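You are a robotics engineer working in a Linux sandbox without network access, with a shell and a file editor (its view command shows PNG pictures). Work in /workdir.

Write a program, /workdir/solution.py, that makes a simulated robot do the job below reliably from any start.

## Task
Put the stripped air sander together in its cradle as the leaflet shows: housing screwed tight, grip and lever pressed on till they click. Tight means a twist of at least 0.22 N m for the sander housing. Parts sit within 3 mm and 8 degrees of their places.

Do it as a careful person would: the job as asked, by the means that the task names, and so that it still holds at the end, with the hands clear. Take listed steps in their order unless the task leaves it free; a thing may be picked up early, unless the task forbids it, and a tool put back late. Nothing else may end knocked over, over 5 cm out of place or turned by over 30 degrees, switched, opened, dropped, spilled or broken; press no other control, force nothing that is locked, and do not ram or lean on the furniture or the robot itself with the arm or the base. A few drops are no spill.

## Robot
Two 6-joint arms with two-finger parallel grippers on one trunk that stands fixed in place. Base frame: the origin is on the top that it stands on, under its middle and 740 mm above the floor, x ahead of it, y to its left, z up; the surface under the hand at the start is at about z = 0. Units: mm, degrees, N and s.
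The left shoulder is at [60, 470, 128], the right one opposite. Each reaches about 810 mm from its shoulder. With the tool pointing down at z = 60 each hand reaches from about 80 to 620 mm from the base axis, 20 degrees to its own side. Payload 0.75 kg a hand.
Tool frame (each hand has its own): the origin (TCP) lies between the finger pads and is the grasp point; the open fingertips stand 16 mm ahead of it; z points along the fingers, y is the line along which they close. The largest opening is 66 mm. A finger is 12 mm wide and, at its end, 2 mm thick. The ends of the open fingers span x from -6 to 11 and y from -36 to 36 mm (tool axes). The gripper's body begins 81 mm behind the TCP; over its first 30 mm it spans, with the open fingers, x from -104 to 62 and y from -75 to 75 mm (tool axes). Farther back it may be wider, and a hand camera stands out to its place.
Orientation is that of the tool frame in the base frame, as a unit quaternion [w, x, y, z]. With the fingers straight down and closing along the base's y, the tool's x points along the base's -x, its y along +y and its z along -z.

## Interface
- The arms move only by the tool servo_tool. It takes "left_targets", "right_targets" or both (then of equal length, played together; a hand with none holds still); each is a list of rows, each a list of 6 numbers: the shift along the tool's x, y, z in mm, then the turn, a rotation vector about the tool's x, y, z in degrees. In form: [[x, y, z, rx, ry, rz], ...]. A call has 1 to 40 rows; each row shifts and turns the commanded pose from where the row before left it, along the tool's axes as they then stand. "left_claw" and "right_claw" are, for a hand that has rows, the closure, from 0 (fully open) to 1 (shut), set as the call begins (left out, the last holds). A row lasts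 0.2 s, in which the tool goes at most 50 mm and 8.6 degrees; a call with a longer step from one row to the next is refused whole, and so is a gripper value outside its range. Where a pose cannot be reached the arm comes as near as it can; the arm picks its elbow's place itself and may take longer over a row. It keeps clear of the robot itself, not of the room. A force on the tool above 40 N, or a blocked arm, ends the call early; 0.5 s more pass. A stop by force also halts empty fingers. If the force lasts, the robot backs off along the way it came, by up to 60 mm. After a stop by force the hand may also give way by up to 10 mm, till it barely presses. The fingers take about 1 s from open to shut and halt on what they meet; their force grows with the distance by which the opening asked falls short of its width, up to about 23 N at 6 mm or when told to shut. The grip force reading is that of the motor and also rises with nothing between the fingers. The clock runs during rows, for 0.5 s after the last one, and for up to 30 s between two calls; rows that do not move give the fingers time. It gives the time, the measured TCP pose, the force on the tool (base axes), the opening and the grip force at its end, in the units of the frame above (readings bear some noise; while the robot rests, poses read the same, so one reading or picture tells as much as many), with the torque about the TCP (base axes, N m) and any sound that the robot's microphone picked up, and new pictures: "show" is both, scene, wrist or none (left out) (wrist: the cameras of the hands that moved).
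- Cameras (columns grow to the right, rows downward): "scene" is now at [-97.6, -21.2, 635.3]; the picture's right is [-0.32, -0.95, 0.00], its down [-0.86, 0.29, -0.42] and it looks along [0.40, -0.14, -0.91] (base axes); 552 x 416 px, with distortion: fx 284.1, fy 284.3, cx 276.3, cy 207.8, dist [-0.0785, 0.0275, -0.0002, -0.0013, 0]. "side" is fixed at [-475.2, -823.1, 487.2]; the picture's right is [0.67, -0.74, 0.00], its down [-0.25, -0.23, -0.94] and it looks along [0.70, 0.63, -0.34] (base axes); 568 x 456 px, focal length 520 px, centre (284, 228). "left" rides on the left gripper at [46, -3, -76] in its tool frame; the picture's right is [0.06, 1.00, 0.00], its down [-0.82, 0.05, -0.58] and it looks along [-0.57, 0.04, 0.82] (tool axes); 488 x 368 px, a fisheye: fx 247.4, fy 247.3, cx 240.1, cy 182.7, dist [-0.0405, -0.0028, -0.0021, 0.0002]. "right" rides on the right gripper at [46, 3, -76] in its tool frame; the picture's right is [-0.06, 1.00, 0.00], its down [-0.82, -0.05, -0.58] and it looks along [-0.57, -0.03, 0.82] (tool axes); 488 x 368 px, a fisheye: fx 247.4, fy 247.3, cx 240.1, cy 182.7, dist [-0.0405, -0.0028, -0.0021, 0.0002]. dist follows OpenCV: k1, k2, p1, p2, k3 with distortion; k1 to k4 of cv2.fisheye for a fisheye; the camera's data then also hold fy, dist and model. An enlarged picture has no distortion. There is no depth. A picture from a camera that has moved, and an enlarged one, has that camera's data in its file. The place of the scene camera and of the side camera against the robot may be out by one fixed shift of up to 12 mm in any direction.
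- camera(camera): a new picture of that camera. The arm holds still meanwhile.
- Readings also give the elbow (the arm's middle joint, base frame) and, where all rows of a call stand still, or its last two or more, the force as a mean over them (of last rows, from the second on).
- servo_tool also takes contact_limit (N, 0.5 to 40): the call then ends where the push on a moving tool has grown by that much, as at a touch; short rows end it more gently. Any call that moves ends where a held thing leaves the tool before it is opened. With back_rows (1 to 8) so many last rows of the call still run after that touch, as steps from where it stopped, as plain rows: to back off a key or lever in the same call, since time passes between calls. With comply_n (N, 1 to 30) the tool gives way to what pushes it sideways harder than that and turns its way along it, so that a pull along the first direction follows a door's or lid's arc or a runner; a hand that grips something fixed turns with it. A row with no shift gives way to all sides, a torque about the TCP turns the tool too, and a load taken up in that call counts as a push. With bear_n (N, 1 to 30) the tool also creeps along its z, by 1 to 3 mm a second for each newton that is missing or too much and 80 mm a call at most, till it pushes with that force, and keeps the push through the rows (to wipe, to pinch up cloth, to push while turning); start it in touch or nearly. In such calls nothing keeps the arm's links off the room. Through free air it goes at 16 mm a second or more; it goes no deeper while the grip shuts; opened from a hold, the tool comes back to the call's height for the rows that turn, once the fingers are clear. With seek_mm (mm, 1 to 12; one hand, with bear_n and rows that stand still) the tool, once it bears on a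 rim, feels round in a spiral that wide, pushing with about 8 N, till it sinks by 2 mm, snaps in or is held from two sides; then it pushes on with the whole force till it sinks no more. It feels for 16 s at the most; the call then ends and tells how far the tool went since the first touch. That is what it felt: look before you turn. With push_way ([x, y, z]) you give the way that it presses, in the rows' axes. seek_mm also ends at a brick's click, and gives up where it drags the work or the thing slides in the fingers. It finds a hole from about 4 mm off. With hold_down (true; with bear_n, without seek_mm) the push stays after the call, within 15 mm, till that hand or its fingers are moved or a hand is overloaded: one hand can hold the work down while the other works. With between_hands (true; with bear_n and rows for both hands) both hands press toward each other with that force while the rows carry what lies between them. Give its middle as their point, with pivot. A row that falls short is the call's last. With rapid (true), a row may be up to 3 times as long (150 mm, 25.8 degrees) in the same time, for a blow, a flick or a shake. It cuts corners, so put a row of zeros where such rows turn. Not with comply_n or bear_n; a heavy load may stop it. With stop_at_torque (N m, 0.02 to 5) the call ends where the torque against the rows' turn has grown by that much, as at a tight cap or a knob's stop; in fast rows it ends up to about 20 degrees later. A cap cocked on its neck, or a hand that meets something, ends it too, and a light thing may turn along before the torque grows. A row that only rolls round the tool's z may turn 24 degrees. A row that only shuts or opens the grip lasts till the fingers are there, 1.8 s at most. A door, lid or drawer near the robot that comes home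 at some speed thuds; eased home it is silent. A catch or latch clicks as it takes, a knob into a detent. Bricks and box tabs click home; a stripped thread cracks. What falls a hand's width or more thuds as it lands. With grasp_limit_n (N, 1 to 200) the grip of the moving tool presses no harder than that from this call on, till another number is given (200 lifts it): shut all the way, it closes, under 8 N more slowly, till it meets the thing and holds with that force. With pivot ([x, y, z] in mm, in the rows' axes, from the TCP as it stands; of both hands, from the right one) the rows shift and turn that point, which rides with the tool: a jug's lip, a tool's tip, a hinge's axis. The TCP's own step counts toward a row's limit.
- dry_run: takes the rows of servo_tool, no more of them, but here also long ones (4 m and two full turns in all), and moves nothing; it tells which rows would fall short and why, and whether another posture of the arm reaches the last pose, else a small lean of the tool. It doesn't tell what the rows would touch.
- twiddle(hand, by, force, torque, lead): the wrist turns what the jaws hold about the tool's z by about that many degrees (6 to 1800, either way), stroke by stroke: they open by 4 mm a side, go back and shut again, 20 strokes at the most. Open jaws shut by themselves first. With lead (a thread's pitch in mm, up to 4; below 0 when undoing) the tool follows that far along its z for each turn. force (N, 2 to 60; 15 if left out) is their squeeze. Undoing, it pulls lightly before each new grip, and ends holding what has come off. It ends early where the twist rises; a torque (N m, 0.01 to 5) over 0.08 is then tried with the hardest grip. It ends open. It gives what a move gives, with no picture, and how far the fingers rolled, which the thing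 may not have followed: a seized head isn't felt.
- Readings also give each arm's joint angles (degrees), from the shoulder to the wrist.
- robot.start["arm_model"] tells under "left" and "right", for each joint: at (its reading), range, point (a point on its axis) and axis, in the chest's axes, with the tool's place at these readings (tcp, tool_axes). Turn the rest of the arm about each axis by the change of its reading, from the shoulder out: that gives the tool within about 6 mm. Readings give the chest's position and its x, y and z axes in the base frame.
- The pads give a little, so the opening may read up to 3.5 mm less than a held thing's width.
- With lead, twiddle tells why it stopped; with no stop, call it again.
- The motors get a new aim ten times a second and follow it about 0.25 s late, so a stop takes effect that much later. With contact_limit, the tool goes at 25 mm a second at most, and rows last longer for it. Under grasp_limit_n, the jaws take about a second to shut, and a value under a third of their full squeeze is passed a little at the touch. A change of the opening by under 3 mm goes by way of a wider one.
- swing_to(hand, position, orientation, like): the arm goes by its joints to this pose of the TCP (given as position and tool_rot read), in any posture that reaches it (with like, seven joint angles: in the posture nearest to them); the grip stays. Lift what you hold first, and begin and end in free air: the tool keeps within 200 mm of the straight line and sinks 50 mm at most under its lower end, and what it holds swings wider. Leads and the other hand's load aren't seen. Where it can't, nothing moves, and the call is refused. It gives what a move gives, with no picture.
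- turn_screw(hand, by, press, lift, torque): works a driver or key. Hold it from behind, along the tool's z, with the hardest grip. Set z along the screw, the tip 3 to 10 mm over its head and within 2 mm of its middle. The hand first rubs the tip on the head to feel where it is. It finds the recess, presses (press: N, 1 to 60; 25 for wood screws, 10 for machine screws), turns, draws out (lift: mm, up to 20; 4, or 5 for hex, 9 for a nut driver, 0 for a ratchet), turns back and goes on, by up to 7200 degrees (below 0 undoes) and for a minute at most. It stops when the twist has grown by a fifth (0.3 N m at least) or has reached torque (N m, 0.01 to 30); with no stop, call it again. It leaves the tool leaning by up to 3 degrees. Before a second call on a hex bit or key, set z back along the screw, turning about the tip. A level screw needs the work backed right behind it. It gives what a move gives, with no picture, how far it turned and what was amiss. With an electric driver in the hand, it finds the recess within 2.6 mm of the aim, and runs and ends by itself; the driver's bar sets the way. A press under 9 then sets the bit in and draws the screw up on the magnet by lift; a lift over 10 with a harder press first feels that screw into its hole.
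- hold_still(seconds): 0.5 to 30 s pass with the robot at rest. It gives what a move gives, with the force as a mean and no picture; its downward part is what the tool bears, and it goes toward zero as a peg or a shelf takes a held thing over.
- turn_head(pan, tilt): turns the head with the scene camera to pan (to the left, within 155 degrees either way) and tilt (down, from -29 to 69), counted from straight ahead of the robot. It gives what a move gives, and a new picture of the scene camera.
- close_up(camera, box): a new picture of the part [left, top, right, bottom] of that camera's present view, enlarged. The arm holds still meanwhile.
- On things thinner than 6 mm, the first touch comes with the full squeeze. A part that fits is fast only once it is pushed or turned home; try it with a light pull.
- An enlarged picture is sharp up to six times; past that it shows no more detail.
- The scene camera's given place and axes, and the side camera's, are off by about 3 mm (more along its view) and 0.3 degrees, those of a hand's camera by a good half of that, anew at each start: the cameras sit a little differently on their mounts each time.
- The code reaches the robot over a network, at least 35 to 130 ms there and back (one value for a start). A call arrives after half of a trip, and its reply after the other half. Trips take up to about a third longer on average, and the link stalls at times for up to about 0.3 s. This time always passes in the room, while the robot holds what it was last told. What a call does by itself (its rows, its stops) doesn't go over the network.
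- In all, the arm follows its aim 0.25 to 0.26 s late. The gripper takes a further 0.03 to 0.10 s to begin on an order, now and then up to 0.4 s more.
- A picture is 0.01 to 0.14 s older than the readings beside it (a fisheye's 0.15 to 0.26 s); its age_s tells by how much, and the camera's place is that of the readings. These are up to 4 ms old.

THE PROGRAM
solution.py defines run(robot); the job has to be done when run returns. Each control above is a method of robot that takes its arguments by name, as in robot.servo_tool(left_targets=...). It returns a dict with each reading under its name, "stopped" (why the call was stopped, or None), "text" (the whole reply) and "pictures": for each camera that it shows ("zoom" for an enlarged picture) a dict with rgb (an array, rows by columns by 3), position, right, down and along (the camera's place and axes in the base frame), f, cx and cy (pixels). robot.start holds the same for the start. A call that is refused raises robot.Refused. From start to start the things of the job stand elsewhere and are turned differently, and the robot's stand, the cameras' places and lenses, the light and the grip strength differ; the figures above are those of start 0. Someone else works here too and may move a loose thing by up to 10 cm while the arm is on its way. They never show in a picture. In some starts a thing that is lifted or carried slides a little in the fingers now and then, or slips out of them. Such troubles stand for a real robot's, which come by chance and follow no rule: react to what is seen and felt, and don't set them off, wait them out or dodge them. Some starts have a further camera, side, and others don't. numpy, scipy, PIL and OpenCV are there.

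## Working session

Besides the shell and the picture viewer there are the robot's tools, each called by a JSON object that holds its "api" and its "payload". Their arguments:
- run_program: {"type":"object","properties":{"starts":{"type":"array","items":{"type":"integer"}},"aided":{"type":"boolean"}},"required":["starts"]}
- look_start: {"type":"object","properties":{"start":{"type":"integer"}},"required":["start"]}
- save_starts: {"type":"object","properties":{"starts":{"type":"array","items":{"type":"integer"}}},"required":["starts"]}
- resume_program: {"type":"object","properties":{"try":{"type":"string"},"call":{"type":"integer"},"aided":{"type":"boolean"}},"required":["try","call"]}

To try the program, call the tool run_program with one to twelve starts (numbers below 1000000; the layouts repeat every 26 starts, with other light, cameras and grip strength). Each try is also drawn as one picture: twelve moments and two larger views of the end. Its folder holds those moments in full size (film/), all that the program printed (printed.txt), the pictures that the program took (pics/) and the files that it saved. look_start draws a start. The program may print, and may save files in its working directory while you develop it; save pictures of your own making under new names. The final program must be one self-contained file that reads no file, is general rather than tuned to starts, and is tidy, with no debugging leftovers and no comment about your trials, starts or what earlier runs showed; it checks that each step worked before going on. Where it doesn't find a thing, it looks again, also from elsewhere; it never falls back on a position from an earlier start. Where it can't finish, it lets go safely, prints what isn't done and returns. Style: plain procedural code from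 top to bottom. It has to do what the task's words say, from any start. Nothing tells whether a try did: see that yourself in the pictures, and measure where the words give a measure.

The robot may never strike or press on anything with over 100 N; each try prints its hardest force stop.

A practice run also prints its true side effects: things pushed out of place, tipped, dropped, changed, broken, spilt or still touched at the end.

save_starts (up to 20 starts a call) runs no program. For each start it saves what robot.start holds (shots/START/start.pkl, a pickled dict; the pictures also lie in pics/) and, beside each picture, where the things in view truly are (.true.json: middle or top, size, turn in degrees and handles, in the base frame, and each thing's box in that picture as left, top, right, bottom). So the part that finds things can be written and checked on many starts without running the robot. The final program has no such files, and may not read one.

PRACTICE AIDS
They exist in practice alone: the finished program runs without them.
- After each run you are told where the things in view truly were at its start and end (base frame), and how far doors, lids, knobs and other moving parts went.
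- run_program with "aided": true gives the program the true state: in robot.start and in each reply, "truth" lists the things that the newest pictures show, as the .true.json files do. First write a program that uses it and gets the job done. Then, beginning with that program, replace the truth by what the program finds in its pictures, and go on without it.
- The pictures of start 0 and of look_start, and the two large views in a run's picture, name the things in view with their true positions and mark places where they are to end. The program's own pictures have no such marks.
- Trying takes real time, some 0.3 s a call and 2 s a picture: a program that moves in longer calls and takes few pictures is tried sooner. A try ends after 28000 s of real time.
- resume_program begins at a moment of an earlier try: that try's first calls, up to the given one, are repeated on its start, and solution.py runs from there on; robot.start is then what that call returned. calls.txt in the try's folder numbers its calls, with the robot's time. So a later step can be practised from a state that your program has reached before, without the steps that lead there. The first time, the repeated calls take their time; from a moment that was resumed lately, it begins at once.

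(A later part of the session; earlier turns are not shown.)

```bash
cd /workdir && cat src/g_parts.py
```

```text
# ---------------------------------------------------------------- finding parts

def detail(thing):
    return apply(thing['T'], thing['model']['middle']), thing['model']['radius'] + 10


def loose(kind, T, sideways, up, tilt, twist):
    return body(kind, T, (sideways, sideways, up, tilt, tilt, twist * bool(MODELS[kind]['period'])))


def surroundings(arm, shot):
    return [hand_in(arm, shot), *(body(name, T) for name, T in arm['places'].items())]


def rust_at(shot, T, points):
    """How much of the vanes' colour a shot shows at points of a thing at T."""
    view = shot['views'][-1]
    return sample(view, project(view, shot['T'], apply(T, points)[None]), 1)[0, :, 3]


def vane_rust(shot, T):
    """Bright light can bleach a vane's top, so its sides count as well."""
    return np.percentile(rust_at(shot, T, list(itertools.product(range(-4, 5), (-1.2, 0, 1.2), range(9, 22, 3)))), 80)


def is_there(shot, part, least):
    """Whether a fitted part is truly there: a vane tells by its colour, the two plates differ by the pocket."""
    if part['kind'] == 'vane':
        return part['match'] > least and vane_rust(shot, part['T']) > 12
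    if 'plate' in part['kind'] and part['match'] > least:
        plate = body('upper plate', part['T'])
        fit(shot, [plate], (1.0,))
        return (plate['matches'][1] > 0.45) == (part['kind'] == 'upper plate')
    return part['match'] > least


def confirm(arm, shot, kind, guess):
    """The pose of a part of this kind that a shot shows near a guess, or None."""
    part = loose(kind, guess, 3, 0.3, 0, 6)
    fit(shot, [part], (3, 2, 1.5, 1, 0.7), surroundings(arm, shot))
    return part['T'] if is_there(shot, part, part['model']['least']) else None


def candidates(view, eye, kind, middle, levels):
    """Scores and poses of what looks like a part of this kind, on any of these levels near middle."""
    yaws = np.arange(0, MODELS[kind]['period'] or 1, 6)
    return [found for z in levels for found in scan(view, eye, [kind], middle, 135, 1.5, yaws, z)[:3] if found[0] > 0.3]


def look_down(arm, point):
    hand = arm['hand']
    view = viewpoint(point, bearing_from(hand, point), lean_to_reach(hand, point), 185)
    move(arm, raised(tool_pose(arm), 10), view, pace=40, opening=66)
    if arm['adrift']:
        swing(arm, view)
    return dict(look(arm, (point, 135)), slack=np.zeros(6))


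def park(arm):
    if norm(tool_pose(arm)[:3, 3] - PARKED[arm['hand']][:3, 3]) > 40:
        move(arm, raised(tool_pose(arm), max(10, 200 - height(arm))), PARKED[arm['hand']], pace=40)
        swing(arm, PARKED[arm['hand']])


def likely_places(arm, kind, levels):
    """Look over the whole table with the head camera; gives places that may hold the part, best first."""
    robot, found = arm['robot'], []
    park(arm)
    view = robot.turn_head(pan=-10, tilt=62)['pictures']['scene']
    eye = camera_pose(view)
    for x, y in itertools.product((110, 350), (-500, -260, -20, 220)):
        zoom = enlarge(robot, 'scene', view, eye, np.array([x, y, 20.0]), 165)
        found += candidates(zoom, eye, kind, (x, y), levels)
    places = []
    for _, T in sorted(found, key=lambda pair: -pair[0]):
        if all(norm(T[:3, 3] - place) > 70 for place in places):
            places.append(T[:3, 3])
    return places[:4]


def askew_fits(arm, kind, place):
    """Fits of a part at any height near a place, level or tilted."""
    shot = look_down(arm, np.r_[place[:2], 35])
    view, screens, period = shot['views'][-1], surroundings(arm, shot), MODELS[kind]['period']
    for tilt, z in itertools.product((0, 13, 25), range(0, 110, 14)):
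        found = [pair for spin in np.unique(np.arange(6) * period / 6)
                 for pair in scan(view, shot['T'], [kind], place, 60, 2.5, np.arange(0, 360, 20), z, ry(tilt) @ rz(spin))[:1]]
        for _, guess in sorted(found, key=lambda pair: -pair[0])[:2]:
            part = loose(kind, guess, 5, 8, 6, 20)
            fit(shot, [part], (3, 2, 2, 1.5, 1), screens)
            for _, spun in scan(view, inv(part['T']) @ shot['T'], [kind], (0, 0), 1, 1, np.arange(0, period or 1, 4))[:1]:
                part['T'] = part['T'] @ spun
            fit(shot, [part], (2, 1.5, 1, 0.7), screens)
            if tilt_of(part['T']) < 32 and -8 < part['T'][2, 3] < 125 and is_there(shot, part, part['model']['least']):
                yield part


def find(arm, kind, levels, hints=()):
    """The pose of a part that stands on one of these levels; looks first at the hints, then everywhere.

    Failing that, the part may have come to rest askew near a spot where something went wrong.
    """
    for places in hints, None:
        for place in likely_places(arm, kind, levels) if places is None else places:
            shot = look_down(arm, np.r_[place[:2], levels[0] + 10])
            for z in levels:
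                for _, guess in candidates(shot['views'][-1], shot['T'], kind, place, [z]):
                    if (T := confirm(arm, shot, kind, guess)) is not None:
                        return T
    fits = [part for spot in arm['trouble spots'] for place in spot + ring(35, 0, n=3) for part in askew_fits(arm, kind, place)]
    if not fits:
        raise Mishap(f'cannot find the {kind}')
    return max(fits, key=lambda part: part['match'])['T']


def find_holder(arm):
    """Look at the vane holder and note where it is now; gives the shot."""
    places = arm['places']
    shot = look_down(arm, places['holder'][:3, 3])
    for _, guess in scan(shot['views'][0], shot['T'], ['holder'], places['holder'][:2, 3], 130, 3, np.arange(0, 180, 3))[:2]:
        holder = loose('holder', guess, 5, 0, 0, 3)
        fit(shot, [holder], (5, 3, 2, 1, 0.8), [hand_in(arm, shot)])
        if holder['match'] > 0.7:
            places['holder'] = holder['T']
            return shot
    raise Mishap('cannot find the vane holder')


def find_vane(arm):
    """Of the vanes in the holder, the one that is farthest from the shoulder; None if it is empty."""
    shot = find_holder(arm)
    stands = [arm['places']['holder'] @ flat(x, 0, 10) for x in range(-64, 65, 32)]
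    least = max(12, *(vane_rust(shot, T) / 2 for T in stands))
    for stand in sorted(stands, key=lambda T: -norm(T[:3, 3] - shoulder(arm['hand']))):
        if vane_rust(shot, stand) > least:
            return stand
    return None


def rusty_patches(shot, middle):
    """Where a shot shows the vanes' colour, on the level of middle and near it."""
    axis = np.arange(-120, 121, 2)
    grid = middle + np.stack(np.meshgrid(axis, axis, [0]), -1)[:, :, 0]
    rusty = rust_at(shot, np.eye(4), grid.reshape(-1, 3)).reshape(grid.shape[:2]) > 15
    count, labels = cv2.connectedComponents(np.uint8(rusty))
    return [grid[labels == k].mean(0) for k in range(1, count) if (labels == k).sum() > 4]


def behind(eye, point, z):
    """Where the line of sight through a point is at height z."""
    return eye + (point - eye) * (z - eye[2]) / (point[2] - eye[2])


def floor_behind(places, eye, point):
    """The height of what the eye sees at a point: the motor, the housing, a board or the table."""
    for name, half, z in (('cradle', (25, 25), 79), ('housing', (29, 29), 64), ('holder', (80, 20), 16.2),
                          ('cradle', (95, 80), 12), ('rest', (65, 60), 12)):
        if (abs(apply(inv(places[name]), behind(eye, point, z + 2))[:2]) < half).all():
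            return z
    return 0


def find_fallen_vane(arm, housing):
    """A vane that has fallen near a spot where something went wrong, whichever side is up."""
    for spot in arm['trouble spots'][::-1]:
        for place in np.r_[spot[:2], 16] + np.vstack([[0, 0, 0], ring(70, 0, n=3)]):
            shot = look_down(arm, place)
            eye, kinds, fits = shot['T'][:3, 3], ('vane', 'lying vane', 'vane on edge'), []
            for patch, kind, yaw in itertools.product(rusty_patches(shot, place), kinds, range(0, 180, 30)):
                z = floor_behind(dict(arm['places'], housing=housing), eye, patch)
                fits.append(loose(kind, flat(*behind(eye, patch, z + MODELS[kind]['height'] / 2)[:2], z, yaw), 3, 0.5, 0, 20))
                fit(shot, fits[-1:], (3, 2, 1.5, 1, 0.6, 0.4), surroundings(arm, shot))
            if any(part['match'] > 0.72 for part in fits):
                return max(fits, key=lambda part: part['match'])
    raise Mishap('cannot find the vane that is missing')


def measure(arm, kind, T):
    """Where a part that should be near T truly is; one that has fallen may be tilted or lie on top of something."""
    part = loose(kind, T, 4, 0.5, 5, 4) if kind == 'vane' else loose(kind, T, 4, 3, 5 * (tilt_of(T) > 1), 5)
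    shot = dict(look(arm, detail(part)), slack=np.zeros(6))
    screens, reaches = surroundings(arm, shot), (4, 3, 2, 1, 0.6, 0.4, 0.4)
    fit(shot, [part], reaches, screens)
    if part['match'] < part['model']['least']:
        for rise, tilt in itertools.product((0, 12), (np.zeros(3), *ring(14, 0, n=4))):
            other = loose(kind, frame(turn(tilt) @ T[:3, :3], behind(shot['T'][:3, 3], T[:3, 3], T[2, 3] + rise)), 5, 8, 8, 8)
            fit(shot, [other], reaches, screens)
            part = other if other['match'] > max(part['match'], 0.75) else part
    if not is_there(shot, part, 0.5):
        raise Mishap(f'the {kind} is no longer where it was')
    return part['T']


def facing(kind, T, yaw):
    """Of the poses in which a part looks the same as in T, the one turned nearest to yaw."""
    period = MODELS[kind]['period']
    return T @ flat(yaw=yaw - yaw_of(T) - (wrap(yaw - yaw_of(T), period) if period else 0))


def upright(T, z):
    """T set upright about the point of its axis at height z."""
    return flat(*apply(T, [0, 0, z]) - z * UP, yaw_of(T))


# ---------------------------------------------------------------- handling parts
# A grasp is the tool's pose in the frame of a part.  arm['load'] is the kind of part in the fingers and
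# arm['held'] its pose in the tool frame.  built holds the kind and the pose on the cradle of each part of the work.

SNAP_FITS = ('grip', 'lever')
SLIPS = ((0, 0), (4, 0), (8, 0), (-4, 0), (0, 9), (0, -9), (4, 9), (4, -9))


def holding(arm):
    width = MODELS[arm['load']]['width'] if arm['load'] else np.inf
    return max(width - 4.5, 0.8) < arm['gap'] < width + 1.5


def take_hold(arm, kind, T, grasp):
    """Come down on a part that is at T, along its axis, and shut the fingers on it."""
    tips = grasp @ FINGERTIPS
    if settle(arm, T @ raised(tips, MODELS[kind]['height'] + 10 - tips[2, 3]), within=1.0):
        lower(arm, (T @ tips)[2, 3], axis=T[:3, 2])
    if height(arm) > (T @ tips)[2, 3] + 3:
        raise Blocked(f'cannot get the fingers round the {kind}')
    ease(arm)
    set_fingers(arm, 0)
    arm['load'], arm['held'] = kind, inv(tool_pose(arm)) @ T
    if not holding(arm):
        raise Mishap(f'the fingers have missed the {kind}')


def reach_for(arm, kind, T, grasp):
    """Go to a thing that was seen at T, measure it from close by and take hold of it; gives its pose.

    The hand follows the tilt of a thing that lies askew; a vane or the grip rights itself in the fingers.
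    """
    def to_take(pose):
        return upright(pose, level) if tilt_of(pose) < 6 or kind in ('vane', 'grip') else pose

    shape, level = MODELS[kind], apply(grasp, TIP)[2]
    over = to_take(T) @ raised(grasp, shape['height'] - level + 15)
    move(arm, raised(over, 30), over, pace=40, opening=shape['width'] + 12)
    T = to_take(measure(arm, kind, T))
    take_hold(arm, kind, T, grasp)
    return T


def drag(arm, kind, T, grasp, step):
    reach_for(arm, kind, T, grasp)
    move(arm, moved(tool_pose(arm), np.r_[step, 0, 0, 0]), pace=4)
    let_go(arm, 80)


def pick(arm, kind, T, grasp):
    T = reach_for(arm, kind, T, grasp)
    if arm['home'] is None:
        arm['home'] = upright(T, 0)
    move(arm, raised(tool_pose(arm), 55), pace=10)
    if not holding(arm):
        raise Mishap(f'the {kind} has slipped out of the fingers')


def best_fit(shot, parts, screens):
    """Fit guesses at a part, the likeliest first, till one is good; gives the best."""
    best = None
    for part in parts:
        fit(shot, [part], (3, 2, 1, 0.6, 0.4, 0.4), screens)
        if best is None or part['match'] > best['match'] + 0.03:
            best = part
        if best['match'] > part['model']['good']:
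            break
    return best


def sight_work(arm, built, guide, part):
    """Take a shot of the work and of a part at it; correct the arm's model, the foot's pose and the guide's.

    Gives the shot and what may hide the part in it.
    """
    cradle = body('cradle', arm['places']['cradle'])
    work = {name: body(kind, cradle['T'] @ T) for name, (kind, T) in built.items()}
    for name in {'foot', guide}:
        work[name]['slack'] = np.array([1, 1, 0, 0, 0, 0.7] if name == 'foot' else [1, 1, 1, 0, 0, 4.0])
    marks = [cradle, *(thing for thing in work.values() if thing['slack'].any())]
    shot = look(arm, (cradle['T'][:3, 3] + 30 * UP, 110), detail(part))
    fit(shot, marks, (4, 3, 2, 1, 0.6, 0.5), [hand_in(arm, shot), part, *(t for t in work.values() if not t['slack'].any())])
    if cradle['match'] < 0.5:
        raise Mishap('cannot make out the cradle')
    believe(arm, shot)
    shot['slack'] = np.zeros(6)
    if guide == 'rotor' and work[guide]['match'] < 0.75:
        turned = (dict(work[guide], T=work[guide]['T'] @ flat(yaw=yaw)) for yaw in (0, 12, -12, 24, -24, 36))
        work[guide] = best_fit(shot, turned, [hand_in(arm, shot), part, work['foot']])
    for name in {'foot', guide}:
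        if work[name]['match'] > 0.5:
            built[name] = (built[name][0], inv(cradle['T']) @ work[name]['T'])
    return shot, [hand_in(arm, shot), *work.values()]


def placed(arm, built, name):
    return arm['places']['cradle'] @ built[name][1]


def check_held(arm, built, guide):
    """Measure where the tool is against the work, and how the part sits in the fingers."""
    kind = arm['load']
    if not holding(arm):
        raise Mishap('the part has slipped out of the fingers')
    shot, screens = sight_work(arm, built, guide, body(kind, tool_pose(arm) @ arm['held']))
    tips = tool_pose(arm) @ FINGERTIPS
    guesses = (raised(tips @ frame(ry(tilt), -TIP @ ry(tilt).T) @ arm['held'], -drop)
               for drop, tilt in SLIPS if kind != 'vane' or not tilt)
    part = best_fit(shot, (loose(kind, T, 2, 1.5, 3, 3) for T in guesses), [dict(screens[0], model=hand_model(arm['gap'] + 2.6))])
    if part['match'] < 0.65 * part['model']['good']:
        raise Mishap(f'cannot make out the {kind} in the fingers')
    arm['held'] = inv(tool_pose(arm)) @ part['T']


def resting_poses(shot, kind, T):
    """Guesses at a part that should be at T, but may stand proud or be turned."""
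    yaws = np.arange(0, MODELS[kind]['period'], 2)
    for z in (0, 4, 9, 15, 22, 30, 38):
        yield raised(T, z)
        if len(yaws):
            for _, turned in scan(shot['views'][-1], shot['T'], [kind], T[:2, 3], 1, 1, yaws, T[2, 3] + z)[:1]:
                yield facing(kind, turned, yaw_of(T))


def inspect(arm, kind, built, guide, seat, grasp):
    """Where a part that should be at seat, on the guide, truly is; None if it isn't on the work."""
    T = placed(arm, built, guide) @ seat
    view = raised(T @ grasp, max(118, T[2, 3] + MODELS[kind]['height'] + 22) - apply(T @ grasp, TIP)[2])
    if norm(between(tool_pose(arm), view)) > 12:
        move(arm, raised(tool_pose(arm), max(0, apply(view, TIP)[2] - height(arm))), raised(view, 10), view)
    shot, screens = sight_work(arm, built, guide, body(kind, T))
    T = placed(arm, built, guide) @ seat
    part = best_fit(shot, (loose(kind, guess, 1, 3, 2, 5) for guess in resting_poses(shot, kind, T)), screens)
    return part['T'] if is_there(shot, part, 0.55) and part['T'][2, 3] > T[2, 3] - 4 else None


def feed(arm, z):
    """Lower the held part to about height z, wiggling it where it catches; if it then sinks too far, it is drawn back."""
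    for push, radius in ((4, 3), (7, 5), (10, 0)):
        if lower(arm, z, arm['held'], push, 3.5) or height(arm, arm['held']) < z + 2.5 or arm['snapped']:
            return True
        if not radius or not holding(arm):
            return False
        wiggle(arm, radius)
        if (sunk := z - height(arm, arm['held'])) > 1 and not arm['snapped']:
            move(arm, raised(tool_pose(arm), sunk + 2), pace=4)


def press_home(arm):
    """Press the held part on till it is heard to snap in."""
    for _ in range(7):
        if arm['snapped'] or strain(arm) > 11 or slide(arm, -2 * UP, pace=1.5)['stopped']:
            break
    return arm['snapped']


def insert(arm, built, guide, seat, entry, end):
    """Bring the held part over its seat on the guide, and down from height entry, where it meets the work, to end."""
    def hovering(clear):
        T = placed(arm, built, guide) @ seat
        return raised(T, entry + clear - T[2, 3])

    kind, high = arm['load'], hovering(15) @ inv(arm['held'])
    move(arm, raised(tool_pose(arm), max(0, high[2, 3] - 10 - tool_pose(arm)[2, 3])), raised(high, 15), high)
    for _ in range(4):
        check_held(arm, built, guide)
        if settle(arm, hovering(4), arm['held']) and feed(arm, end) and (kind not in SNAP_FITS or press_home(arm)):
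            return
        ease(arm)
        move(arm, raised(tool_pose(arm), 18 + entry - height(arm, arm['held'])), pace=10)
    raise Mishap(f'the {kind} does not go in')


def let_go(arm, z):
    """Open the fingers a little and draw them straight up to height z."""
    width = max(arm['gap'], MODELS[arm['load']]['width'] if arm['load'] else 0)
    ease(arm)
    set_fingers(arm, width + np.clip(width, 5, 8))
    arm['load'] = None
    move(arm, raised(tool_pose(arm), max(z - height(arm), 2)), pace=10)


def put_down(arm, T):
    """Set the held part down at T, by the arm's model alone, and draw the hand up."""
    over = raised(T, 30) @ inv(arm['held'])
    move(arm, raised(tool_pose(arm), 20), raised(over, 80), over)
    settle(arm, raised(T, 10), arm['held'])
    feed(arm, T[2, 3] - 1)
    let_go(arm, T[2, 3] + 60)


def retrieve(arm, kind, T, grasp):
    """Pick up a round part that has fallen; if it has to be taken from another side, go by way of its first place."""
    for spin in 0, 60, -60:
        try:
            pick(arm, kind, T, flat(yaw=spin) @ grasp)
        except Blocked:
            let_go(arm, height(arm) + 40)
            continue
        if spin:
            put_down(arm, arm['home'])
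            pick(arm, kind, arm['home'], grasp)
        return
    raise Mishap(f'cannot get at the {kind} from any side')


def free_hand(arm):
    """After a mishap: note the spot, put a part that is still held back where it came from, and withdraw the arm."""
    spot = tool_pose(arm)[:3, 3]
    if height(arm) < 185 and all(norm((spot - other)[:2]) > 40 for other in arm['trouble spots']):
        arm['trouble spots'].append(spot)
    if holding(arm) and arm['home'] is not None:
        put_down(arm, arm['home'])
    let_go(arm, 150)
    park(arm)


def sits_right(kind, T, goal):
    return T is not None and kind not in SNAP_FITS and (abs(between(goal, T)) < (2, 2, 1.6, 3, 3, 7)).all()


def install(arm, built, name, kind, guide, seat, grasp, entry, end, levels, hints=(), yaw=None):
    """One try at fetching a part and putting it at seat, on the guide; an earlier try may have left it on the work.

    The hand takes it facing yaw, or else straight ahead, as nearly as the part allows.
    """
    T = inspect(arm, kind, built, guide, seat, grasp) if arm['brought'] == name else None
    if not sits_right(kind, T, placed(arm, built, guide) @ seat):
        if T is None:
            T = find(arm, kind, levels, hints)
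            T = facing(kind, T, (bearing_from(arm['hand'], T[:3, 3]) if yaw is None else yaw) - wrap(yaw_of(grasp) + 180))
        (pick if arm['home'] is None or kind == 'lever' else retrieve)(arm, kind, T, grasp)
        arm['brought'], arm['snapped'] = name, False
        insert(arm, built, guide, seat, entry, end)
        let_go(arm, max(118, end + MODELS[kind]['height'] + 20))
        if kind in SNAP_FITS:
            T = placed(arm, built, guide) @ seat
        elif not sits_right(kind, T := inspect(arm, kind, built, guide, seat, grasp), placed(arm, built, guide) @ seat):
            raise Mishap(f'the {kind} does not sit right')
    built[name] = (kind, inv(arm['places']['cradle']) @ T)


def clear_of(floor, grasp):
    """The least height of a part at which the fingers that hold it stay clear of a floor."""
    return floor + 1.5 - apply(grasp, TIP)[2] + 5 * abs(grasp[2, 0])
```

```bash
cd /workdir && cat src/a_geom.py src/b_models.py
```

```text
"""Assemble the air sander.

Every thing has a small model of its edges.  The head camera finds the things roughly; the hand
cameras measure them, and the part in the fingers, right before each grasp and each insertion.
Lengths are in mm, angles in degrees, poses are 4 x 4 matrices in the base frame.
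"""
import itertools

import cv2
import numpy as np
from scipy.optimize import least_squares
from scipy.spatial import ConvexHull
from scipy.spatial.transform import Rotation


# ---------------------------------------------------------------- poses and arm geometry

SIDE = {'left': -1, 'right': 1}
UP = np.array([0.0, 0.0, 1.0])
TIP = np.array([3.7, 0.0, 15.2])        # middle between the fingertips' ends, in the tool frame
inv = np.linalg.inv
norm = np.linalg.norm


def turn(vector):
    return cv2.Rodrigues(np.radians(np.asarray(vector, float)))[0]


def turn_vector(R):
    return Rotation.from_matrix(R[:3, :3]).as_rotvec(degrees=True)


def ry(angle):
    return turn([0, angle, 0])


def rz(angle):
    return turn([0, 0, angle])


def frame(R=np.eye(3), p=(0, 0, 0)):
    T = np.eye(4)
    T[:3, :3], T[:3, 3] = R, p
    return T


def flat(x=0.0, y=0.0, z=0.0, yaw=0.0):
    return frame(rz(yaw), (x, y, z))


def apply(T, points):
    return np.asarray(points, float) @ T[:3, :3].T + T[:3, 3]


def moved(T, step):
    """T shifted by step[:3] and turned about its own origin by step[3:], both in base axes."""
    return frame(turn(step[3:]) @ T[:3, :3], T[:3, 3] + step[:3])


def raised(T, dz):
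    return frame(T[:3, :3], T[:3, 3] + dz * UP)


def between(A, B):
    """The step that takes pose A to pose B."""
    return np.r_[B[:3, 3] - A[:3, 3], turn_vector(B[:3, :3] @ A[:3, :3].T)]


def wrap(angle, period=360.0):
    return (angle + period / 2) % period - period / 2


def yaw_of(T):
    return np.degrees(np.arctan2(T[1, 0], T[0, 0]))


def tilt_of(T):
    return np.degrees(np.arccos(np.clip(T[2, 2], -1, 1)))


def tool_at(tip, yaw, lean=0.0):
    """Tool pose with the fingertips at tip, facing yaw, the fingers leaning forward from straight down."""
    R = rz(yaw) @ ry(180 - lean)
    return frame(R, np.asarray(tip, float) - R @ TIP)


def shoulder(hand):
    return np.array([60.0, -470.0 * SIDE[hand], 128.0])


def bearing_from(hand, point):
    d = np.asarray(point)[:2] - shoulder(hand)[:2]
    return np.degrees(np.arctan2(d[1], d[0]))


def forward(hand, q):
    s = SIDE[hand]
    R = rz(s * q[0]) @ ry(q[1])
    p = shoulder(hand) + R @ [60, 0, 300]
    R = R @ ry(q[2])
    p = p + R @ [0, 0, 300]
    R = R @ rz(s * q[3]) @ ry(q[4]) @ rz(s * q[5])
    return frame(R, p + R @ [0, 0, 199.8])


def inverse(hand, T):
    """Joint angles for a tool pose, with the elbow up; beyond reach, those of the stretched arm."""
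    s, upper = SIDE[hand], np.hypot(60, 300)
    wrist = T[:3, 3] - 199.8 * T[:3, 2] - shoulder(hand)
    bend = np.arccos(np.clip((wrist @ wrist - upper ** 2 - 300 ** 2) / (600 * upper), -1, 1))
    rise = np.arctan2(norm(wrist[:2]), wrist[2]) - np.arctan2(300 * np.sin(bend), upper + 300 * np.cos(bend))
    base, lift, elbow = np.degrees([np.arctan2(wrist[1], wrist[0]), rise - np.arctan2(60, 300),
                                    bend + np.arctan2(60, 300)])
    a, b, c = Rotation.from_matrix((rz(base) @ ry(lift + elbow)).T @ T[:3, :3]).as_euler('ZYZ', degrees=True)
    return np.array([s * base, lift, elbow, s * a, b, s * c])


def jacobian(pose_of, q):
    T = pose_of(q)
    return np.stack([between(T, pose_of(q + 0.01 * d)) / 0.01 for d in np.eye(6)], 1)


# ---------------------------------------------------------------- models of the things
# An edge is (points, tangents, colour): it runs counter-clockwise round a patch that has more of
# that colour than its surroundings (None: any contrast).  A contour is the outline of a convex
# shape, which depends on the eye.  Solids hide what lies behind them.

WOOD = (0.9, 0.0, -0.6, 0)               # weights of red, green, blue and of the vanes' rusty hue
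YELLOW = (0.2, 0.5, -0.8, 0)
RED = (0.6, -0.7, -0.3, 0)
RUST = (0, 0, 0, 1)
BRIGHT = (0.45, 0.45, 0.45, 0)
DARK = (-0.45, -0.45, -0.45, 0)
SLOTS = (36, 108, 180, 252, 324)


def minus(colour):
    return tuple(-c for c in colour)


def ring(r, z, x=0.0, y=0.0, n=48):
    a = np.linspace(0, 2 * np.pi, n, endpoint=False)
    return np.stack([x + r * np.cos(a), y + r * np.sin(a), np.full(n, float(z))], 1)


def corners(x0, x1, y0, y1, z):
    return np.array([[x0, y0, z], [x1, y0, z], [x1, y1, z], [x0, y1, z]], float)


def block(x0, x1, y0, y1, z0, z1):
    return np.vstack([corners(x0, x1, y0, y1, z0), corners(x0, x1, y0, y1, z1)])


def drum(*profile, x=0.0, n=72):
    return np.vstack([ring(r, z, x, n=n) for r, z in profile])


def circle(r, z, colour, x=0.0, y=0.0):
    points = ring(r, z, x, y, int(np.clip(4 * r, 16, 110)))
    along = np.roll(points, -1, 0) - np.roll(points, 1, 0)
    return points, along / norm(along, axis=1)[:, None], colour


def polyline(points, colour, pitch, closed=True):
    points = np.array(points, float)
    if closed:
        points = np.vstack([points, points[:1]])
    steps = np.diff(points, axis=0)
    ends = np.r_[0, np.cumsum(norm(steps, axis=1))]
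    count = max(2, round(ends[-1] / pitch))
    at = (np.arange(count) + 0.5) * ends[-1] / count
    k = np.searchsorted(ends, at) - 1
    along = steps[k] / norm(steps[k], axis=1)[:, None]
    return points[k] + along * (at - ends[k])[:, None], along, colour


def model(edges=(), contours=(), solids=(), good=0.7, least=0.69, **facts):
    """Facts: height of the top over the origin, width for the fingers, period of its symmetry.

    A match of good settles a choice between poses; it takes one of least to tell the thing from its surroundings.
    """
    points = np.vstack([part[0] for part in (*edges, *contours)])
    middle = (points.min(0) + points.max(0)) / 2
    return dict(edges=list(edges), contours=list(contours), middle=middle, radius=norm(points - middle, axis=1).max(),
                solids=[np.unique(ConvexHull(s).equations.round(5), axis=0) for s in solids], good=good, least=least, **facts)


def board(length, width, top, solids=()):
    a, b = length / 2, width / 2
    return model([polyline(corners(-a, a, -b, b, top), WOOD, 4)], solids=solids, height=top, width=width, period=180)


def foot_model():
    tab = corners(-88, -45.4, -10, 10, 29)
    return model([circle(61.6, 9.6, YELLOW), circle(3.78, 93.8, BRIGHT), circle(0.8, 85.7, BRIGHT, 20.7),
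                  circle(25.8, 46.8, None), polyline(tab, None, 3, False)],
                 solids=[drum((52, 12), (52, 24), (38, 36), (26, 46.5)), block(-88, -46, -10, 10, 16, 29),
                         drum((5, 47), (5, 92), n=16), drum((2, 47), (2, 82), x=20.5, n=12)])


def plate_model(middle):
    disc = drum((25, 0.3), (25, 8.7))
    return model([circle(24.75, 9, None), middle, circle(2.9, 9, DARK, 20.5)], [(disc, None)], [disc],
                 height=9, width=50, period=360)


def rotor_model():
    slot = [[15.3, 2.45, 22], [6.8, 2.45, 22], [6.8, -2.45, 22], [15.3, -2.45, 22]]
    arc = ring(15.96, 22, n=72)[2:13] @ rz(1).T
    return model([circle(5.78, 22, DARK), *(polyline(apply(flat(yaw=a), slot), DARK, 1.2, False) for a in SLOTS),
                  *(polyline(apply(flat(yaw=a), arc), None, 1.5, False) for a in SLOTS)],
                 solids=[drum((16, 0), (16, 20))], least=0.6, height=22, width=32, period=72)


def vane_shape():
    return np.vstack([block(-4.25, 4.25, -1.2, 1.2, 0.4, 20.6), block(-3.85, 3.85, -1.6, 1.6, 0.4, 20.6),
                      block(-3.85, 3.85, -1.2, 1.2, 0, 21)])


def vane_model():
    ends = [polyline([[x, -1.2, 20.8], [x, 1.2, 20.8]], None, 0.6, False) for x in (-4.05, 4.05)]
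    return model(ends, [(vane_shape(), RUST)], [vane_shape()], 0.5, 0.5, height=21, width=3.2, period=180)


def fallen_vane_model(axes, height, width):
    shape = vane_shape()[:, axes] + [-10.5, 0, height / 2]
    return model([], [(shape, RUST)], [shape], height=height, width=width, period=180)


def housing_model():
    shell = drum((29.85, 0.5), (29.85, 63.5))
    nut = np.array([[x, y, 30.3 + z] for x in (75, 85.8) for y, z, _ in ring(8.95, 0, n=6)])
    return model([circle(29.12, 64, None), circle(12.96, 64, DARK), polyline(corners(51.9, 60.3, -8.2, 8.2, 44.1), DARK, 1.2)],
                 [(shell, None), (nut, YELLOW)], [shell, block(28, 76, -14, 14, 18, 44)], 0.85, 0.6,
                 height=64, width=60, period=360)


def grip_model():
    dome = drum((28.97, 6), *((28.97 * t, 14 + 5 * (1 - t * t) ** 0.52) for t in (1, 0.95, 0.85, 0.7, 0.5, 0.25)))
    return model([circle(28.97, 14, None)], [(dome, DARK)], [dome], height=19, width=58, period=0)


def lever_model():
    half = np.array([[43.1, 11.8, 5.3], [43.1, 11.8, 24.5], [35.7, 11.8, 24.5], [10.5, 11.8, 46.4], [-5, 18.3, 46.4],
                     *ring(8.5, 46.4, -34.9, 9.8, 16)[4:9]])
    outline = np.vstack([half, half[::-1] * [1, -1, 1]])
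    ramp, paddle = outline[[2, 3, -4, -3]], outline[3:-3]
    return model([polyline(outline[1:-1], None, 2, False), polyline(outline[[-2, -1, 0, 1]], None, 1)],
                 solids=[block(28, 43.1, -12, 12, 6, 24.5), np.vstack([ramp, ramp - 6 * UP]), np.vstack([paddle, paddle - 3 * UP])],
                 height=47, width=24, period=360)


def finger_outline(gap, side):
    """Corners of one finger: along its far inner edge, its end and its near outer edge."""
    far, near = TIP + [-5, gap / 2 - 0.15, 0], TIP + [5, gap / 2 - 0.15, 0]
    outer = near + [0, 1.55, 0]
    return np.array([far + [-10.6, 2.95, -30], far, near, outer, outer + [5.6, 14.7, -30]]) * [1, side, 1]


def hand_model(gap):
    edges, solids = [], []
    for side in (1, -1):
        edges.append(polyline(finger_outline(gap, side)[::side], None, 1.0, False))
        wedge = np.vstack([corners(-1.3, 8.7, -0.15, 1.4, 15.2), corners(-26, 22, 6.5, 36, -55)])
        solids.append((wedge + [0, gap / 2, 0]) * [1, side, 1])
    return model(edges, solids=solids)


MODELS = {
    'tray': board(240, 160, 11.4),
    'holder': board(160, 40, 16.2, [block(-80, 80, -20, 20, 0, 16.2)]),
    'rest': board(130, 120, 11.2),
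    'collar': model([circle(19.6, 6, None), circle(12.7, 6, None)], height=7, width=40, period=0),
    'cradle': board(190, 160, 11.4, [block(-90, -70, -27.6, 27.6, 0, 32)]),
    'foot': foot_model(),
    'bearing': model([circle(11.75, 8, RED), circle(7.85, 8, minus(RED)), circle(5.85, 8, DARK)],
                     solids=[drum((14, 0), (14, 8))], height=8, width=28, period=0),
    'lower plate': plate_model(circle(6.2, 9, DARK)),
    'upper plate': plate_model(circle(14.9, 9, None)),
    'cylinder': model([circle(24.8, 22, None), circle(19.54, 22, DARK, -2.55), circle(2.7, 22, DARK, 20.5)],
                      [(drum((25, 0.3), (25, 21.7)), DARK)], [drum((25, 0), (25, 20))], 0.62, height=22, width=50, period=360),
    'rotor': rotor_model(),
    'vane': vane_model(),
    'lying vane': fallen_vane_model([2, 0, 1], 3.2, 8.5),
    'vane on edge': fallen_vane_model([2, 1, 0], 8.5, 3.2),
    'housing': housing_model(),
    'grip': grip_model(),
    'lever': lever_model(),
}


def body(kind, T, slack=(0, 0, 0, 0, 0, 0)):
    """A thing at pose T; slack is how far a fit may expect it to be off (mm and degrees, base axes)."""
    return {'kind': kind, 'model': MODELS[kind], 'T': T, 'slack': np.array(slack, float)}
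```

```bash
cd /workdir && cat src/c_vision.py src/d_arm.py
```

```text
# ---------------------------------------------------------------- measuring in pictures
# A shot is a set of views (a picture and close-ups of it) that share one camera pose T.

def camera_pose(view):
    u, _, v = np.linalg.svd(np.stack([view['right'], view['down'], view['along']], 1))
    return frame(u @ v, view['position'])


def project(view, T, points):
    x, y, z = np.moveaxis((points - T[:3, 3]) @ T[:3, :3], -1, 0)
    z = np.maximum(z, 1e-3)
    u, v = x / z, y / z
    r2 = u * u + v * v + 1e-12
    if view.get('model') == 'fisheye':
        angle = np.arctan(np.sqrt(r2))
        scale = angle * np.polyval([*view['dist'][::-1], 1], angle ** 2) / np.sqrt(r2)
        u, v = u * scale, v * scale
    elif view.get('model'):
        k1, k2, p1, p2, k3 = view['dist']
        scale = np.polyval([k3, k2, k1, 1], np.minimum(r2, 2.0))
        u, v = u * scale + 2 * p1 * u * v + p2 * (r2 + 2 * u * u), v * scale + p1 * (r2 + 2 * v * v) + 2 * p2 * u * v
    return np.stack([view['cx'] + view['f'] * u, view['cy'] + view.get('fy', view['f']) * v], -1) - 0.5


def in_picture(view, pixels, margin=3):
    height, width = view['rgb'].shape[:2]
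    inside = ((pixels > margin) & (pixels < [width - 1 - margin, height - 1 - margin])).all(-1)
    if view.get('model') == 'fisheye':
        inside &= norm(pixels - [view['cx'], view['cy']], axis=-1) < 0.93 * view['f'] - margin
    return inside


def sample(view, pixels, blur):
    blur = round(2 * blur) / 2
    if ('blurred', blur) not in view:
        red, green, blue = cv2.split(cv2.GaussianBlur(view['rgb'].astype(np.float32), (0, 0), blur))
        rust = (red - 1.8 * green + 0.8 * blue) / (red + green + 20)
        view['blurred', blur] = cv2.merge([red, green, blue, 300 * np.maximum(rust - 0.04, 0)])
    return cv2.remap(view['blurred', blur], pixels.astype(np.float32), None, cv2.INTER_CUBIC,
                     borderMode=cv2.BORDER_REPLICATE)


def contour(shape, eye, colour):
    rays = shape - eye
    ahead = rays.mean(0) / norm(rays.mean(0))
    right = np.cross(ahead, [0.31, 0.95, 0.01])
    seen = np.stack([rays @ right, rays @ np.cross(right, ahead)], 1) / (rays @ ahead)[:, None]
    loop = shape[ConvexHull(seen).vertices]
    return polyline(loop, colour, max(0.6, np.ptp(shape, axis=0).max() / 35))


def hidden(points, eye, thing, margin):
    """Which points the thing's solids, grown by margin, hide from the eye."""
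    back = inv(thing['T'])
    points, eye = apply(back, points), apply(back, eye)
    result = np.zeros(len(points), bool)
    for planes in thing['model']['solids']:
        out_at_eye = planes[:, :3] @ eye + planes[:, 3] - margin
        rate = (points - eye) @ planes[:, :3].T
        cross = -out_at_eye / np.where(abs(rate) < 1e-9, 1e-9, rate)
        result |= np.where(rate < 0, cross, 0).max(1) < np.where(rate >= 0, cross, 1).min(1).clip(max=1)
    return result


def visible_edges(thing, eye, others):
    """Points, tangents, colours and edge numbers of what the eye can see of a thing, in the base frame."""
    local_eye = apply(inv(thing['T']), eye)
    edges = thing['model']['edges'] + [contour(s, local_eye, c) for s, c in thing['model']['contours']]
    points = apply(thing['T'], np.vstack([e[0] for e in edges]))
    tangents = np.vstack([e[1] for e in edges]) @ thing['T'][:3, :3].T
    numbers = np.repeat(np.arange(len(edges)), [len(e[0]) for e in edges])
    colours = np.array([e[2] or (0, 0, 0, 0) for e in edges], float)[numbers]
    seen = ~hidden(points, eye, thing, -0.6)
    for other in others:
        if other is not thing:
            seen &= ~hidden(points, eye, other, 1.0 if other['kind'] == 'hand' else -0.3)
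    return points[seen], tangents[seen], colours[seen], numbers[seen]


def find_edges(view, T, points, tangents, colours, reach):
    """Look across each model edge, about reach mm each way, for the edge in the picture.

    Gives the distance to it (mm), how that changes as the point moves, the picture's scale there
    (pixels per mm), whether the point is in the picture, and whether an edge was found.
    """
    at = project(view, T, points)
    slope = np.stack([(project(view, T, points + 0.01 * d) - at) / 0.01 for d in np.eye(3)], 2)
    along = np.einsum('nij,nj->ni', slope, tangents)
    along /= norm(along, axis=1)[:, None] + 1e-9
    across = np.stack([-along[:, 1], along[:, 0]], 1)
    rate = np.einsum('ni,nij->nj', across, slope)
    scale = norm(rate, axis=1) + 1e-9
    inside = in_picture(view, at)
    if not inside.any():
        return np.zeros(len(at)), rate, scale, inside, inside
    span = float(np.clip(reach * np.median(scale[inside]), 2.0, 40))
    offsets = np.arange(-np.ceil(span) - 1.5, np.ceil(span) + 1.6, 0.5)
    line = at[:, None] + offsets[None, :, None] * across[:, None]
    profile = sum(sample(view, line + k * along[:, None], max(1.0, span / 10)) for k in (-1.5, 0, 1.5)) / 3
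    change, offsets = profile[:, :-2] - profile[:, 2:], offsets[1:-1]
    strength = np.where(colours.any(1)[:, None], np.einsum('nsc,nc->ns', change, colours), 0.8 * norm(change, axis=2))
    a, b, c = strength[:, :-2], strength[:, 1:-1], strength[:, 2:]
    peaks = (b >= a) & (b > c) & (b > 2.5 / max(1.0, span / 10))
    merit = peaks * np.sqrt(np.maximum(b, 0)) * np.exp(-0.5 * (offsets[1:-1] / (0.8 * span)) ** 2)
    best = (np.arange(len(at)), merit.argmax(1))
    offset = offsets[1:-1][best[1]] + 0.25 * (a[best] - c[best]) / np.minimum(a[best] - 2 * b[best] + c[best], -1e-6)
    return offset / scale, rate / scale[:, None], scale, inside, inside & peaks[best]


def fit(shot, things, reaches, screens=()):
    """Move the camera and the things, each within its slack, till the models lie on the picture.

    Screens only hide things.  Sets each thing's 'match', the share of its visible edges that were
    found in place, and 'matches', the same edge by edge.
    """
    movers = [shot, *things]
    priors = [m['T'] for m in movers]
    slack = np.concatenate([m['slack'] for m in movers])
    for reach in reaches:
        eye = shot['T'][:3, 3]
        rows, misses, noises = [], [], []
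        for k, thing in enumerate(things, 1):
            points, tangents, colours, numbers = visible_edges(thing, eye, [*things, *screens])
            thing['match'], thing['seen'], thing['matches'] = 0.0, 0, np.zeros(20)
            if len(points) < 3:
                continue
            found = [find_edges(view, shot['T'], points, tangents, colours, reach) for view in shot['views']]
            sharpest = np.argmax([f[2] * f[3] for f in found], 0), np.arange(len(points))
            miss, rate, scale, inside, good = (np.stack(column)[sharpest] for column in zip(*found))
            noise = 0.06 + 0.35 / scale
            J = np.zeros((len(points), len(slack)))
            J[:, :6] = -np.c_[rate, np.radians(np.cross(points - eye, rate))]
            J[:, 6 * k:6 * k + 6] = np.c_[rate, np.radians(np.cross(points - thing['T'][:3, 3], rate))]
            rows.append(J[good])
            misses.append(miss[good])
            noises.append(noise[good])
            thing['seen'] = int(inside.sum())
            there = good & (abs(miss) < 2.2 * noise)
            thing['match'] = float(there.sum() / max(thing['seen'], 20))
            thing['matches'] = np.bincount(numbers, there, 20) / np.bincount(numbers, inside, 20).clip(5)
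        if not rows:
            return
        J, miss, noise = np.vstack(rows) * slack, np.concatenate(misses), np.concatenate(noises)
        so_far = np.concatenate([between(p, m['T']) for p, m in zip(priors, movers)]) / np.maximum(slack, 1e-3)
        step = np.zeros(len(slack))
        for width in np.geomspace(1.0, 0.25, 8):
            spread = np.maximum(width * reach, 1.5 * noise)
            weight = (1 + ((miss - J @ step) / spread) ** 2) ** -2 / (2 * spread) ** 2
            step = np.linalg.solve((J.T * weight) @ J + np.eye(len(slack)), (J.T * weight) @ miss - so_far * (slack > 0))
        for mover, part in zip(movers, (step * slack).reshape(-1, 6)):
            mover['T'] = moved(mover['T'], part)


def edge_field(patch, colour):
    """How a patch's edges run, as complex numbers; without a colour, at twice the angle, so either contrast counts."""
    down, right = np.gradient(patch @ np.float32(colour) if colour else patch, axis=(0, 1))
    slope = -right - 1j * down
    if colour:
        return slope / (abs(slope) + 3)
    strength = np.sqrt((abs(slope) ** 2).sum(2)) + 1e-6
    return (slope ** 2).sum(2) / (strength * (strength + 4))


def scan(view, T, kinds, middle, half, step, yaws=(0,), z=0.0, tilt=np.eye(3)):
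    """Match models against a picture over a square of the table; gives (score, pose), best first."""
    groups, layer = {}, 0.1 if tilt[2, 2] == 1 else 4
    for kind in kinds:
        for points, tangents, colour in MODELS[kind]['edges']:
            level = abs(tangents[:, 2]) < 1e-3
            for (x, y, height), (dx, dy, _) in zip(points[level] @ tilt.T, tangents[level] @ tilt.T):
                groups.setdefault((layer * round(height / layer), colour), []).append((x + 1j * y, dy - 1j * dx))
    groups = {key: np.array(group).T for key, group in groups.items()}
    size, count = int(max(abs(g[0]).max() for g in groups.values()) / step) + 2, int(half / step)
    axis = np.arange(-count - size, count + size + 1) * step
    x, y = np.meshgrid(middle[0] + axis, middle[1] + axis)
    scores = np.zeros((len(yaws), 2 * count + 1, 2 * count + 1), np.float32)
    for (height, colour), (points, normals) in groups.items():
        pixels = project(view, T, np.dstack([x, y, np.full(x.shape, z + height)]))
        inside = in_picture(view, pixels)
        pitch = np.median(norm(np.diff(pixels, axis=1), axis=2)[inside[:, 1:]]) if inside[:, 1:].any() else 1
        field = inside * edge_field(cv2.GaussianBlur(sample(view, pixels, np.clip(0.4 * pitch, 0.5, 8)), (0, 0), 0.8), colour)
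        field = np.dstack([field.real, field.imag]).astype(np.float32)
        for score, spin in zip(scores, np.exp(1j * np.radians(yaws))):
            at, ways = np.round(points * spin / step) + size * (1 + 1j), (normals * spin) ** (1 if colour else 2)
            kernel = np.zeros((2 * size + 1, 2 * size + 1, 2), np.float32)
            np.add.at(kernel, (at.imag.astype(int), at.real.astype(int)), np.c_[ways.real, ways.imag])
            score += cv2.matchTemplate(field, kernel, cv2.TM_CCORR)
    best, which = scores.max(0) / sum(g.shape[1] for g in groups.values()), scores.argmax(0)
    results = []
    for _ in range(5):
        row, column = np.unravel_index(best.argmax(), best.shape)
        if best[row, column] > 0:
            pose = flat(x[0, column + size], y[row + size, 0], z, yaws[which[row, column]]) @ frame(tilt)
            results.append((float(best[row, column]), pose))
        cv2.circle(best, (int(column), int(row)), max(2, size // 2), 0, -1)
    return results


# ---------------------------------------------------------------- moving an arm
# An arm is a dict: 'q' are its joint readings, 'told' is the pose it was last told to hold.  Its
# joints sag and stick, so the two differ by an amount that depends on the way the arm came.

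FINGERTIPS = frame(p=TIP)
APPROACH = np.array([[-7, 10, 24], [-7, 10, 24], [-3, 4, 21], [0, 0, 18], [0, 0, 12], [0, 0, 6], [0, 0, 2], [0, 0, 0]])


class Mishap(Exception):
    """A try at a step has gone wrong."""


class Blocked(Mishap):
    """Something is in the fingers' way."""


def new_arm(robot, hand):
    arm = {'robot': robot, 'hand': hand, 'errors': np.zeros(14), 'fix': np.zeros(6), 'lag': 0.0,
           'load': None, 'home': None, 'brought': None, 'snapped': False, 'trouble spots': [],
           'lens': robot.start['pictures'][hand]}
    note(arm, robot.start)
    arm['mount'] = inv(forward(hand, arm['q'])) @ camera_pose(arm['lens'])
    return arm


def note(arm, reply):
    """Take over the readings of a reply; the tool's position refines the coarser joint angles."""
    hand = arm['hand']
    q = np.delete(np.array(reply[hand + '_joint angles'], float), 2)
    J = jacobian(lambda a: forward(hand, a), q)[:3]
    miss = reply[hand + '_position'] - forward(hand, q)[:3, 3]
    arm['q'] = q + J.T @ np.linalg.solve(J @ J.T + 9 * np.eye(3), miss)
    arm['gap'] = reply[hand + '_finger_gap']
    arm['snapped'] |= 'snap' in reply['text'] or 'click' in reply['text']
    if 'left the tool' in reply['text']:
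        arm['load'] = None
    return reply


def levers(q):
    """How far the wrist is out from the shoulder and from the elbow, level."""
    fore = 300 * np.sin(np.radians(q[1] + q[2]))
    return (ry(q[1]) @ [60, 0, 300])[0] + fore, fore


def joint_errors(errors, q):
    return errors[:6] + np.r_[0, errors[6:8] * np.array(levers(q)) / 400, 0, 0, 0]


def model_pose(hand, errors, q):
    return forward(hand, q + joint_errors(errors, q)) @ frame(turn(errors[11:14]), errors[8:11])


def tool_pose(arm, q=None):
    """Where the tool truly is: the calibrated model with the correction from the last look."""
    return moved(model_pose(arm['hand'], arm['errors'], arm['q'] if q is None else q), arm['fix'])


def joints_for(arm, T):
    errors = arm['errors']
    q = inverse(arm['hand'], moved(T, -arm['fix']) @ inv(frame(turn(errors[11:14]), errors[8:11])))
    return q - joint_errors(errors, q - errors[:6])


def command_for(arm, q, way=0):
    """The pose to command for joints that are to move up (1) or down (-1) to q, or to rest there (0)."""
    out, fore = levers(q)
    sag = np.array([0, 0.0026 * out, 0.0016 * fore, 0, 0.1, 0])
    stick = np.array([0.3, 0.1 + 0.0013 * out, 0.42, 0.2, 0.15, 0.4])
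    return forward(arm['hand'], q - sag + way * stick)


def as_read(arm, step, point=FINGERTIPS):
    """A true step of a point of the tool, as a step of the tool in the arm's own reckoning."""
    goal = moved(tool_pose(arm) @ point, np.asarray(step, float)) @ inv(point)
    return between(*(forward(arm['hand'], joints_for(arm, T)) for T in (tool_pose(arm), goal)))


def cut_short(reply):
    return bool(reply['stopped']) or 'out of reach' in reply['text']


def send(arm, commands, opening=None, **options):
    """Play commanded poses, one a row where they are close enough; the fingers go to the opening meanwhile."""
    hand, rows = arm['hand'], []
    if opening is not None:
        options[hand + '_claw'] = float(np.clip(1 - opening / 66.4, 0, 1))
    for command in commands:
        start, whole = arm['told'], between(arm['told'], command)
        parts = int(max(norm(whole[:3]) / 48, norm(whole[3:]) / 8.4)) + 1
        for k in range(1, parts + 1):
            step = inv(arm['told']) @ moved(start, whole * k / parts)
            row = np.r_[step[:3, 3].round(1), turn_vector(step).round(2)]
            arm['told'] = arm['told'] @ frame(turn(row[3:]), row[:3])
            rows.append(row.tolist())
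    for first in range(0, len(rows), 40):
        reply = note(arm, arm['robot'].servo_tool(**{hand + '_targets': rows[first:first + 40]}, **options))
        if cut_short(reply):
            arm['told'], arm['adrift'] = command_for(arm, arm['q']), True
            break
    return reply


def swing(arm, T):
    """Go to a pose through free air; this also makes the arm's command known exactly."""
    q = joints_for(arm, T)
    told = command_for(arm, q)
    x, y, z, w = Rotation.from_matrix(told[:3, :3]).as_quat()
    note(arm, arm['robot'].swing_to(hand=arm['hand'], position=told[:3, 3].tolist(), orientation=[w, x, y, z],
                                    like=np.insert(q, 2, 0).tolist()))
    arm['told'], arm['adrift'] = told, False


def move(arm, *poses, pace=30, **options):
    """Take the fingertips along straight lines, at most about pace mm a row, easing in and out."""
    stops = [tool_pose(arm), *poses]
    angles = [arm['q']] + [joints_for(arm, T) for T in poses]
    tips = np.array([apply(T, TIP) for T in stops])
    lengths = np.maximum(norm(np.diff(tips, axis=0), axis=1), 4.5 * abs(np.diff(angles, axis=0)).max(1))
    ends = np.r_[0, np.cumsum(lengths + 1e-6)]
    count = int(1.3 * ends[-1] / pace) + 2
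    t = np.arange(1, count + 1) / count
    commands, last = [], arm['q']
    for at in ends[-1] * (0.4 * t + 0.6 * t * t * (3 - 2 * t)):
        k = min(np.searchsorted(ends, at), len(poses))
        share = (at - ends[k - 1]) / (ends[k] - ends[k - 1])
        R = tool_pose(arm, angles[k - 1] + share * (angles[k] - angles[k - 1]))[:3, :3]
        q = joints_for(arm, frame(R, tips[k - 1] + share * (tips[k] - tips[k - 1]) - R @ TIP))
        commands.append(command_for(arm, q, np.clip((q - last) / 0.05, -1, 1)))
        last = q
    return send(arm, commands + commands[-1:], **options)


def shift(arm, offsets, **options):
    """Play shifts from the present command, one a row, without any turn."""
    axes = np.array([as_read(arm, 10 * d)[:3] / 10 for d in np.eye(6)[:3]])
    return send(arm, [moved(arm['told'], np.r_[offset @ axes, 0, 0, 0]) for offset in np.array(offsets, float)], **options)


def slide(arm, step, pace=5.0, **options):
    count = int(norm(step) / pace) + 1
    return shift(arm, np.outer(np.r_[1:count + 1, count] / count, step), **options)


def settle(arm, goal, point=FINGERTIPS, within=0.7, within_degrees=1.0, tries=7):
    """Bring a point of the tool to hover at goal.

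    Each try comes in from the same side and from above, so the joints stick alike each time, and
    a descent from there runs straight.  The tool is turned no more than it has to be.
    """
    approach = APPROACH @ rz(bearing_from(arm['hand'], goal[:3, 3])).T
    q = joints_for(arm, raised(goal, 3) @ inv(point))
    aim = command_for(arm, q, np.sign(q - joints_for(arm, moved(goal, np.r_[approach[2], 0, 0, 0]) @ inv(point))))
    for k in range(tries):
        if send(arm, [moved(aim, np.r_[offset, 0, 0, 0]) for offset in approach])['stopped']:
            return False
        arm['lag'] += strain(arm)
        miss = between(tool_pose(arm) @ point, goal)
        level = norm(miss[3:]) < within_degrees * (1 + 0.25 * k)
        if level and norm(miss[:2]) < within * (1 + 0.1 * k) and -4 < miss[2] < 1.5:
            return True
        step = as_read(arm, np.r_[miss[:3] + UP, miss[3:] * (not level)], point) * (1 if k < 2 else 0.7)
        aim = moved(aim, np.r_[step[:3], step[3:] * (not level)])
    return norm(miss[:2]) < 3 * within and abs(miss[2]) < 5 and norm(miss[3:]) < 4


def height(arm, point=FINGERTIPS):
    return (tool_pose(arm) @ point)[2, 3]


def strain(arm):
    """How much farther the command lies below the tool than in a free descent; 10 mm press with 3 N."""
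    return forward(arm['hand'], arm['q'])[2, 3] - arm['told'][2, 3] - arm['lag']


def lower(arm, z, point=FINGERTIPS, push=5.0, stride=8.0, axis=UP):
    """Descend straight till a point of the tool is at height z; False if it is held up on the way."""
    while (left := height(arm, point) - z) > 0.5:
        if strain(arm) > push:
            return False
        step = min(max(left - 1.5, min(left, 1.5), 1.0), stride)
        if cut_short(slide(arm, -step * axis, pace=0.8 + step / 3)):
            return False
    return True


def ease(arm):
    """Take the push off, without lifting."""
    slide(arm, (max(strain(arm), 0) + 2) * UP)


def wiggle(arm, radius):
    angles = np.radians(np.arange(1, 16) * 60)
    size = radius * np.minimum(1, np.minimum(np.arange(1, 16) / 3, np.arange(14, -1, -1) / 6))
    shift(arm, np.c_[size * np.cos(angles), size * np.sin(angles), 0 * size])


def roll(arm, angle, pace, **options):
    """Turn the tool about its own axis, sinking as the housing's thread does."""
    count = int(angle / pace) + 1
    turns = np.r_[1:count + 1, count] * angle / count
    return send(arm, [arm['told'] @ flat(z=1.5 * a / 360, yaw=a) for a in turns], **options)


def set_fingers(arm, opening):
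    return send(arm, [arm['told']] * int(3 + abs(opening - arm['gap']) / 16), opening)
```

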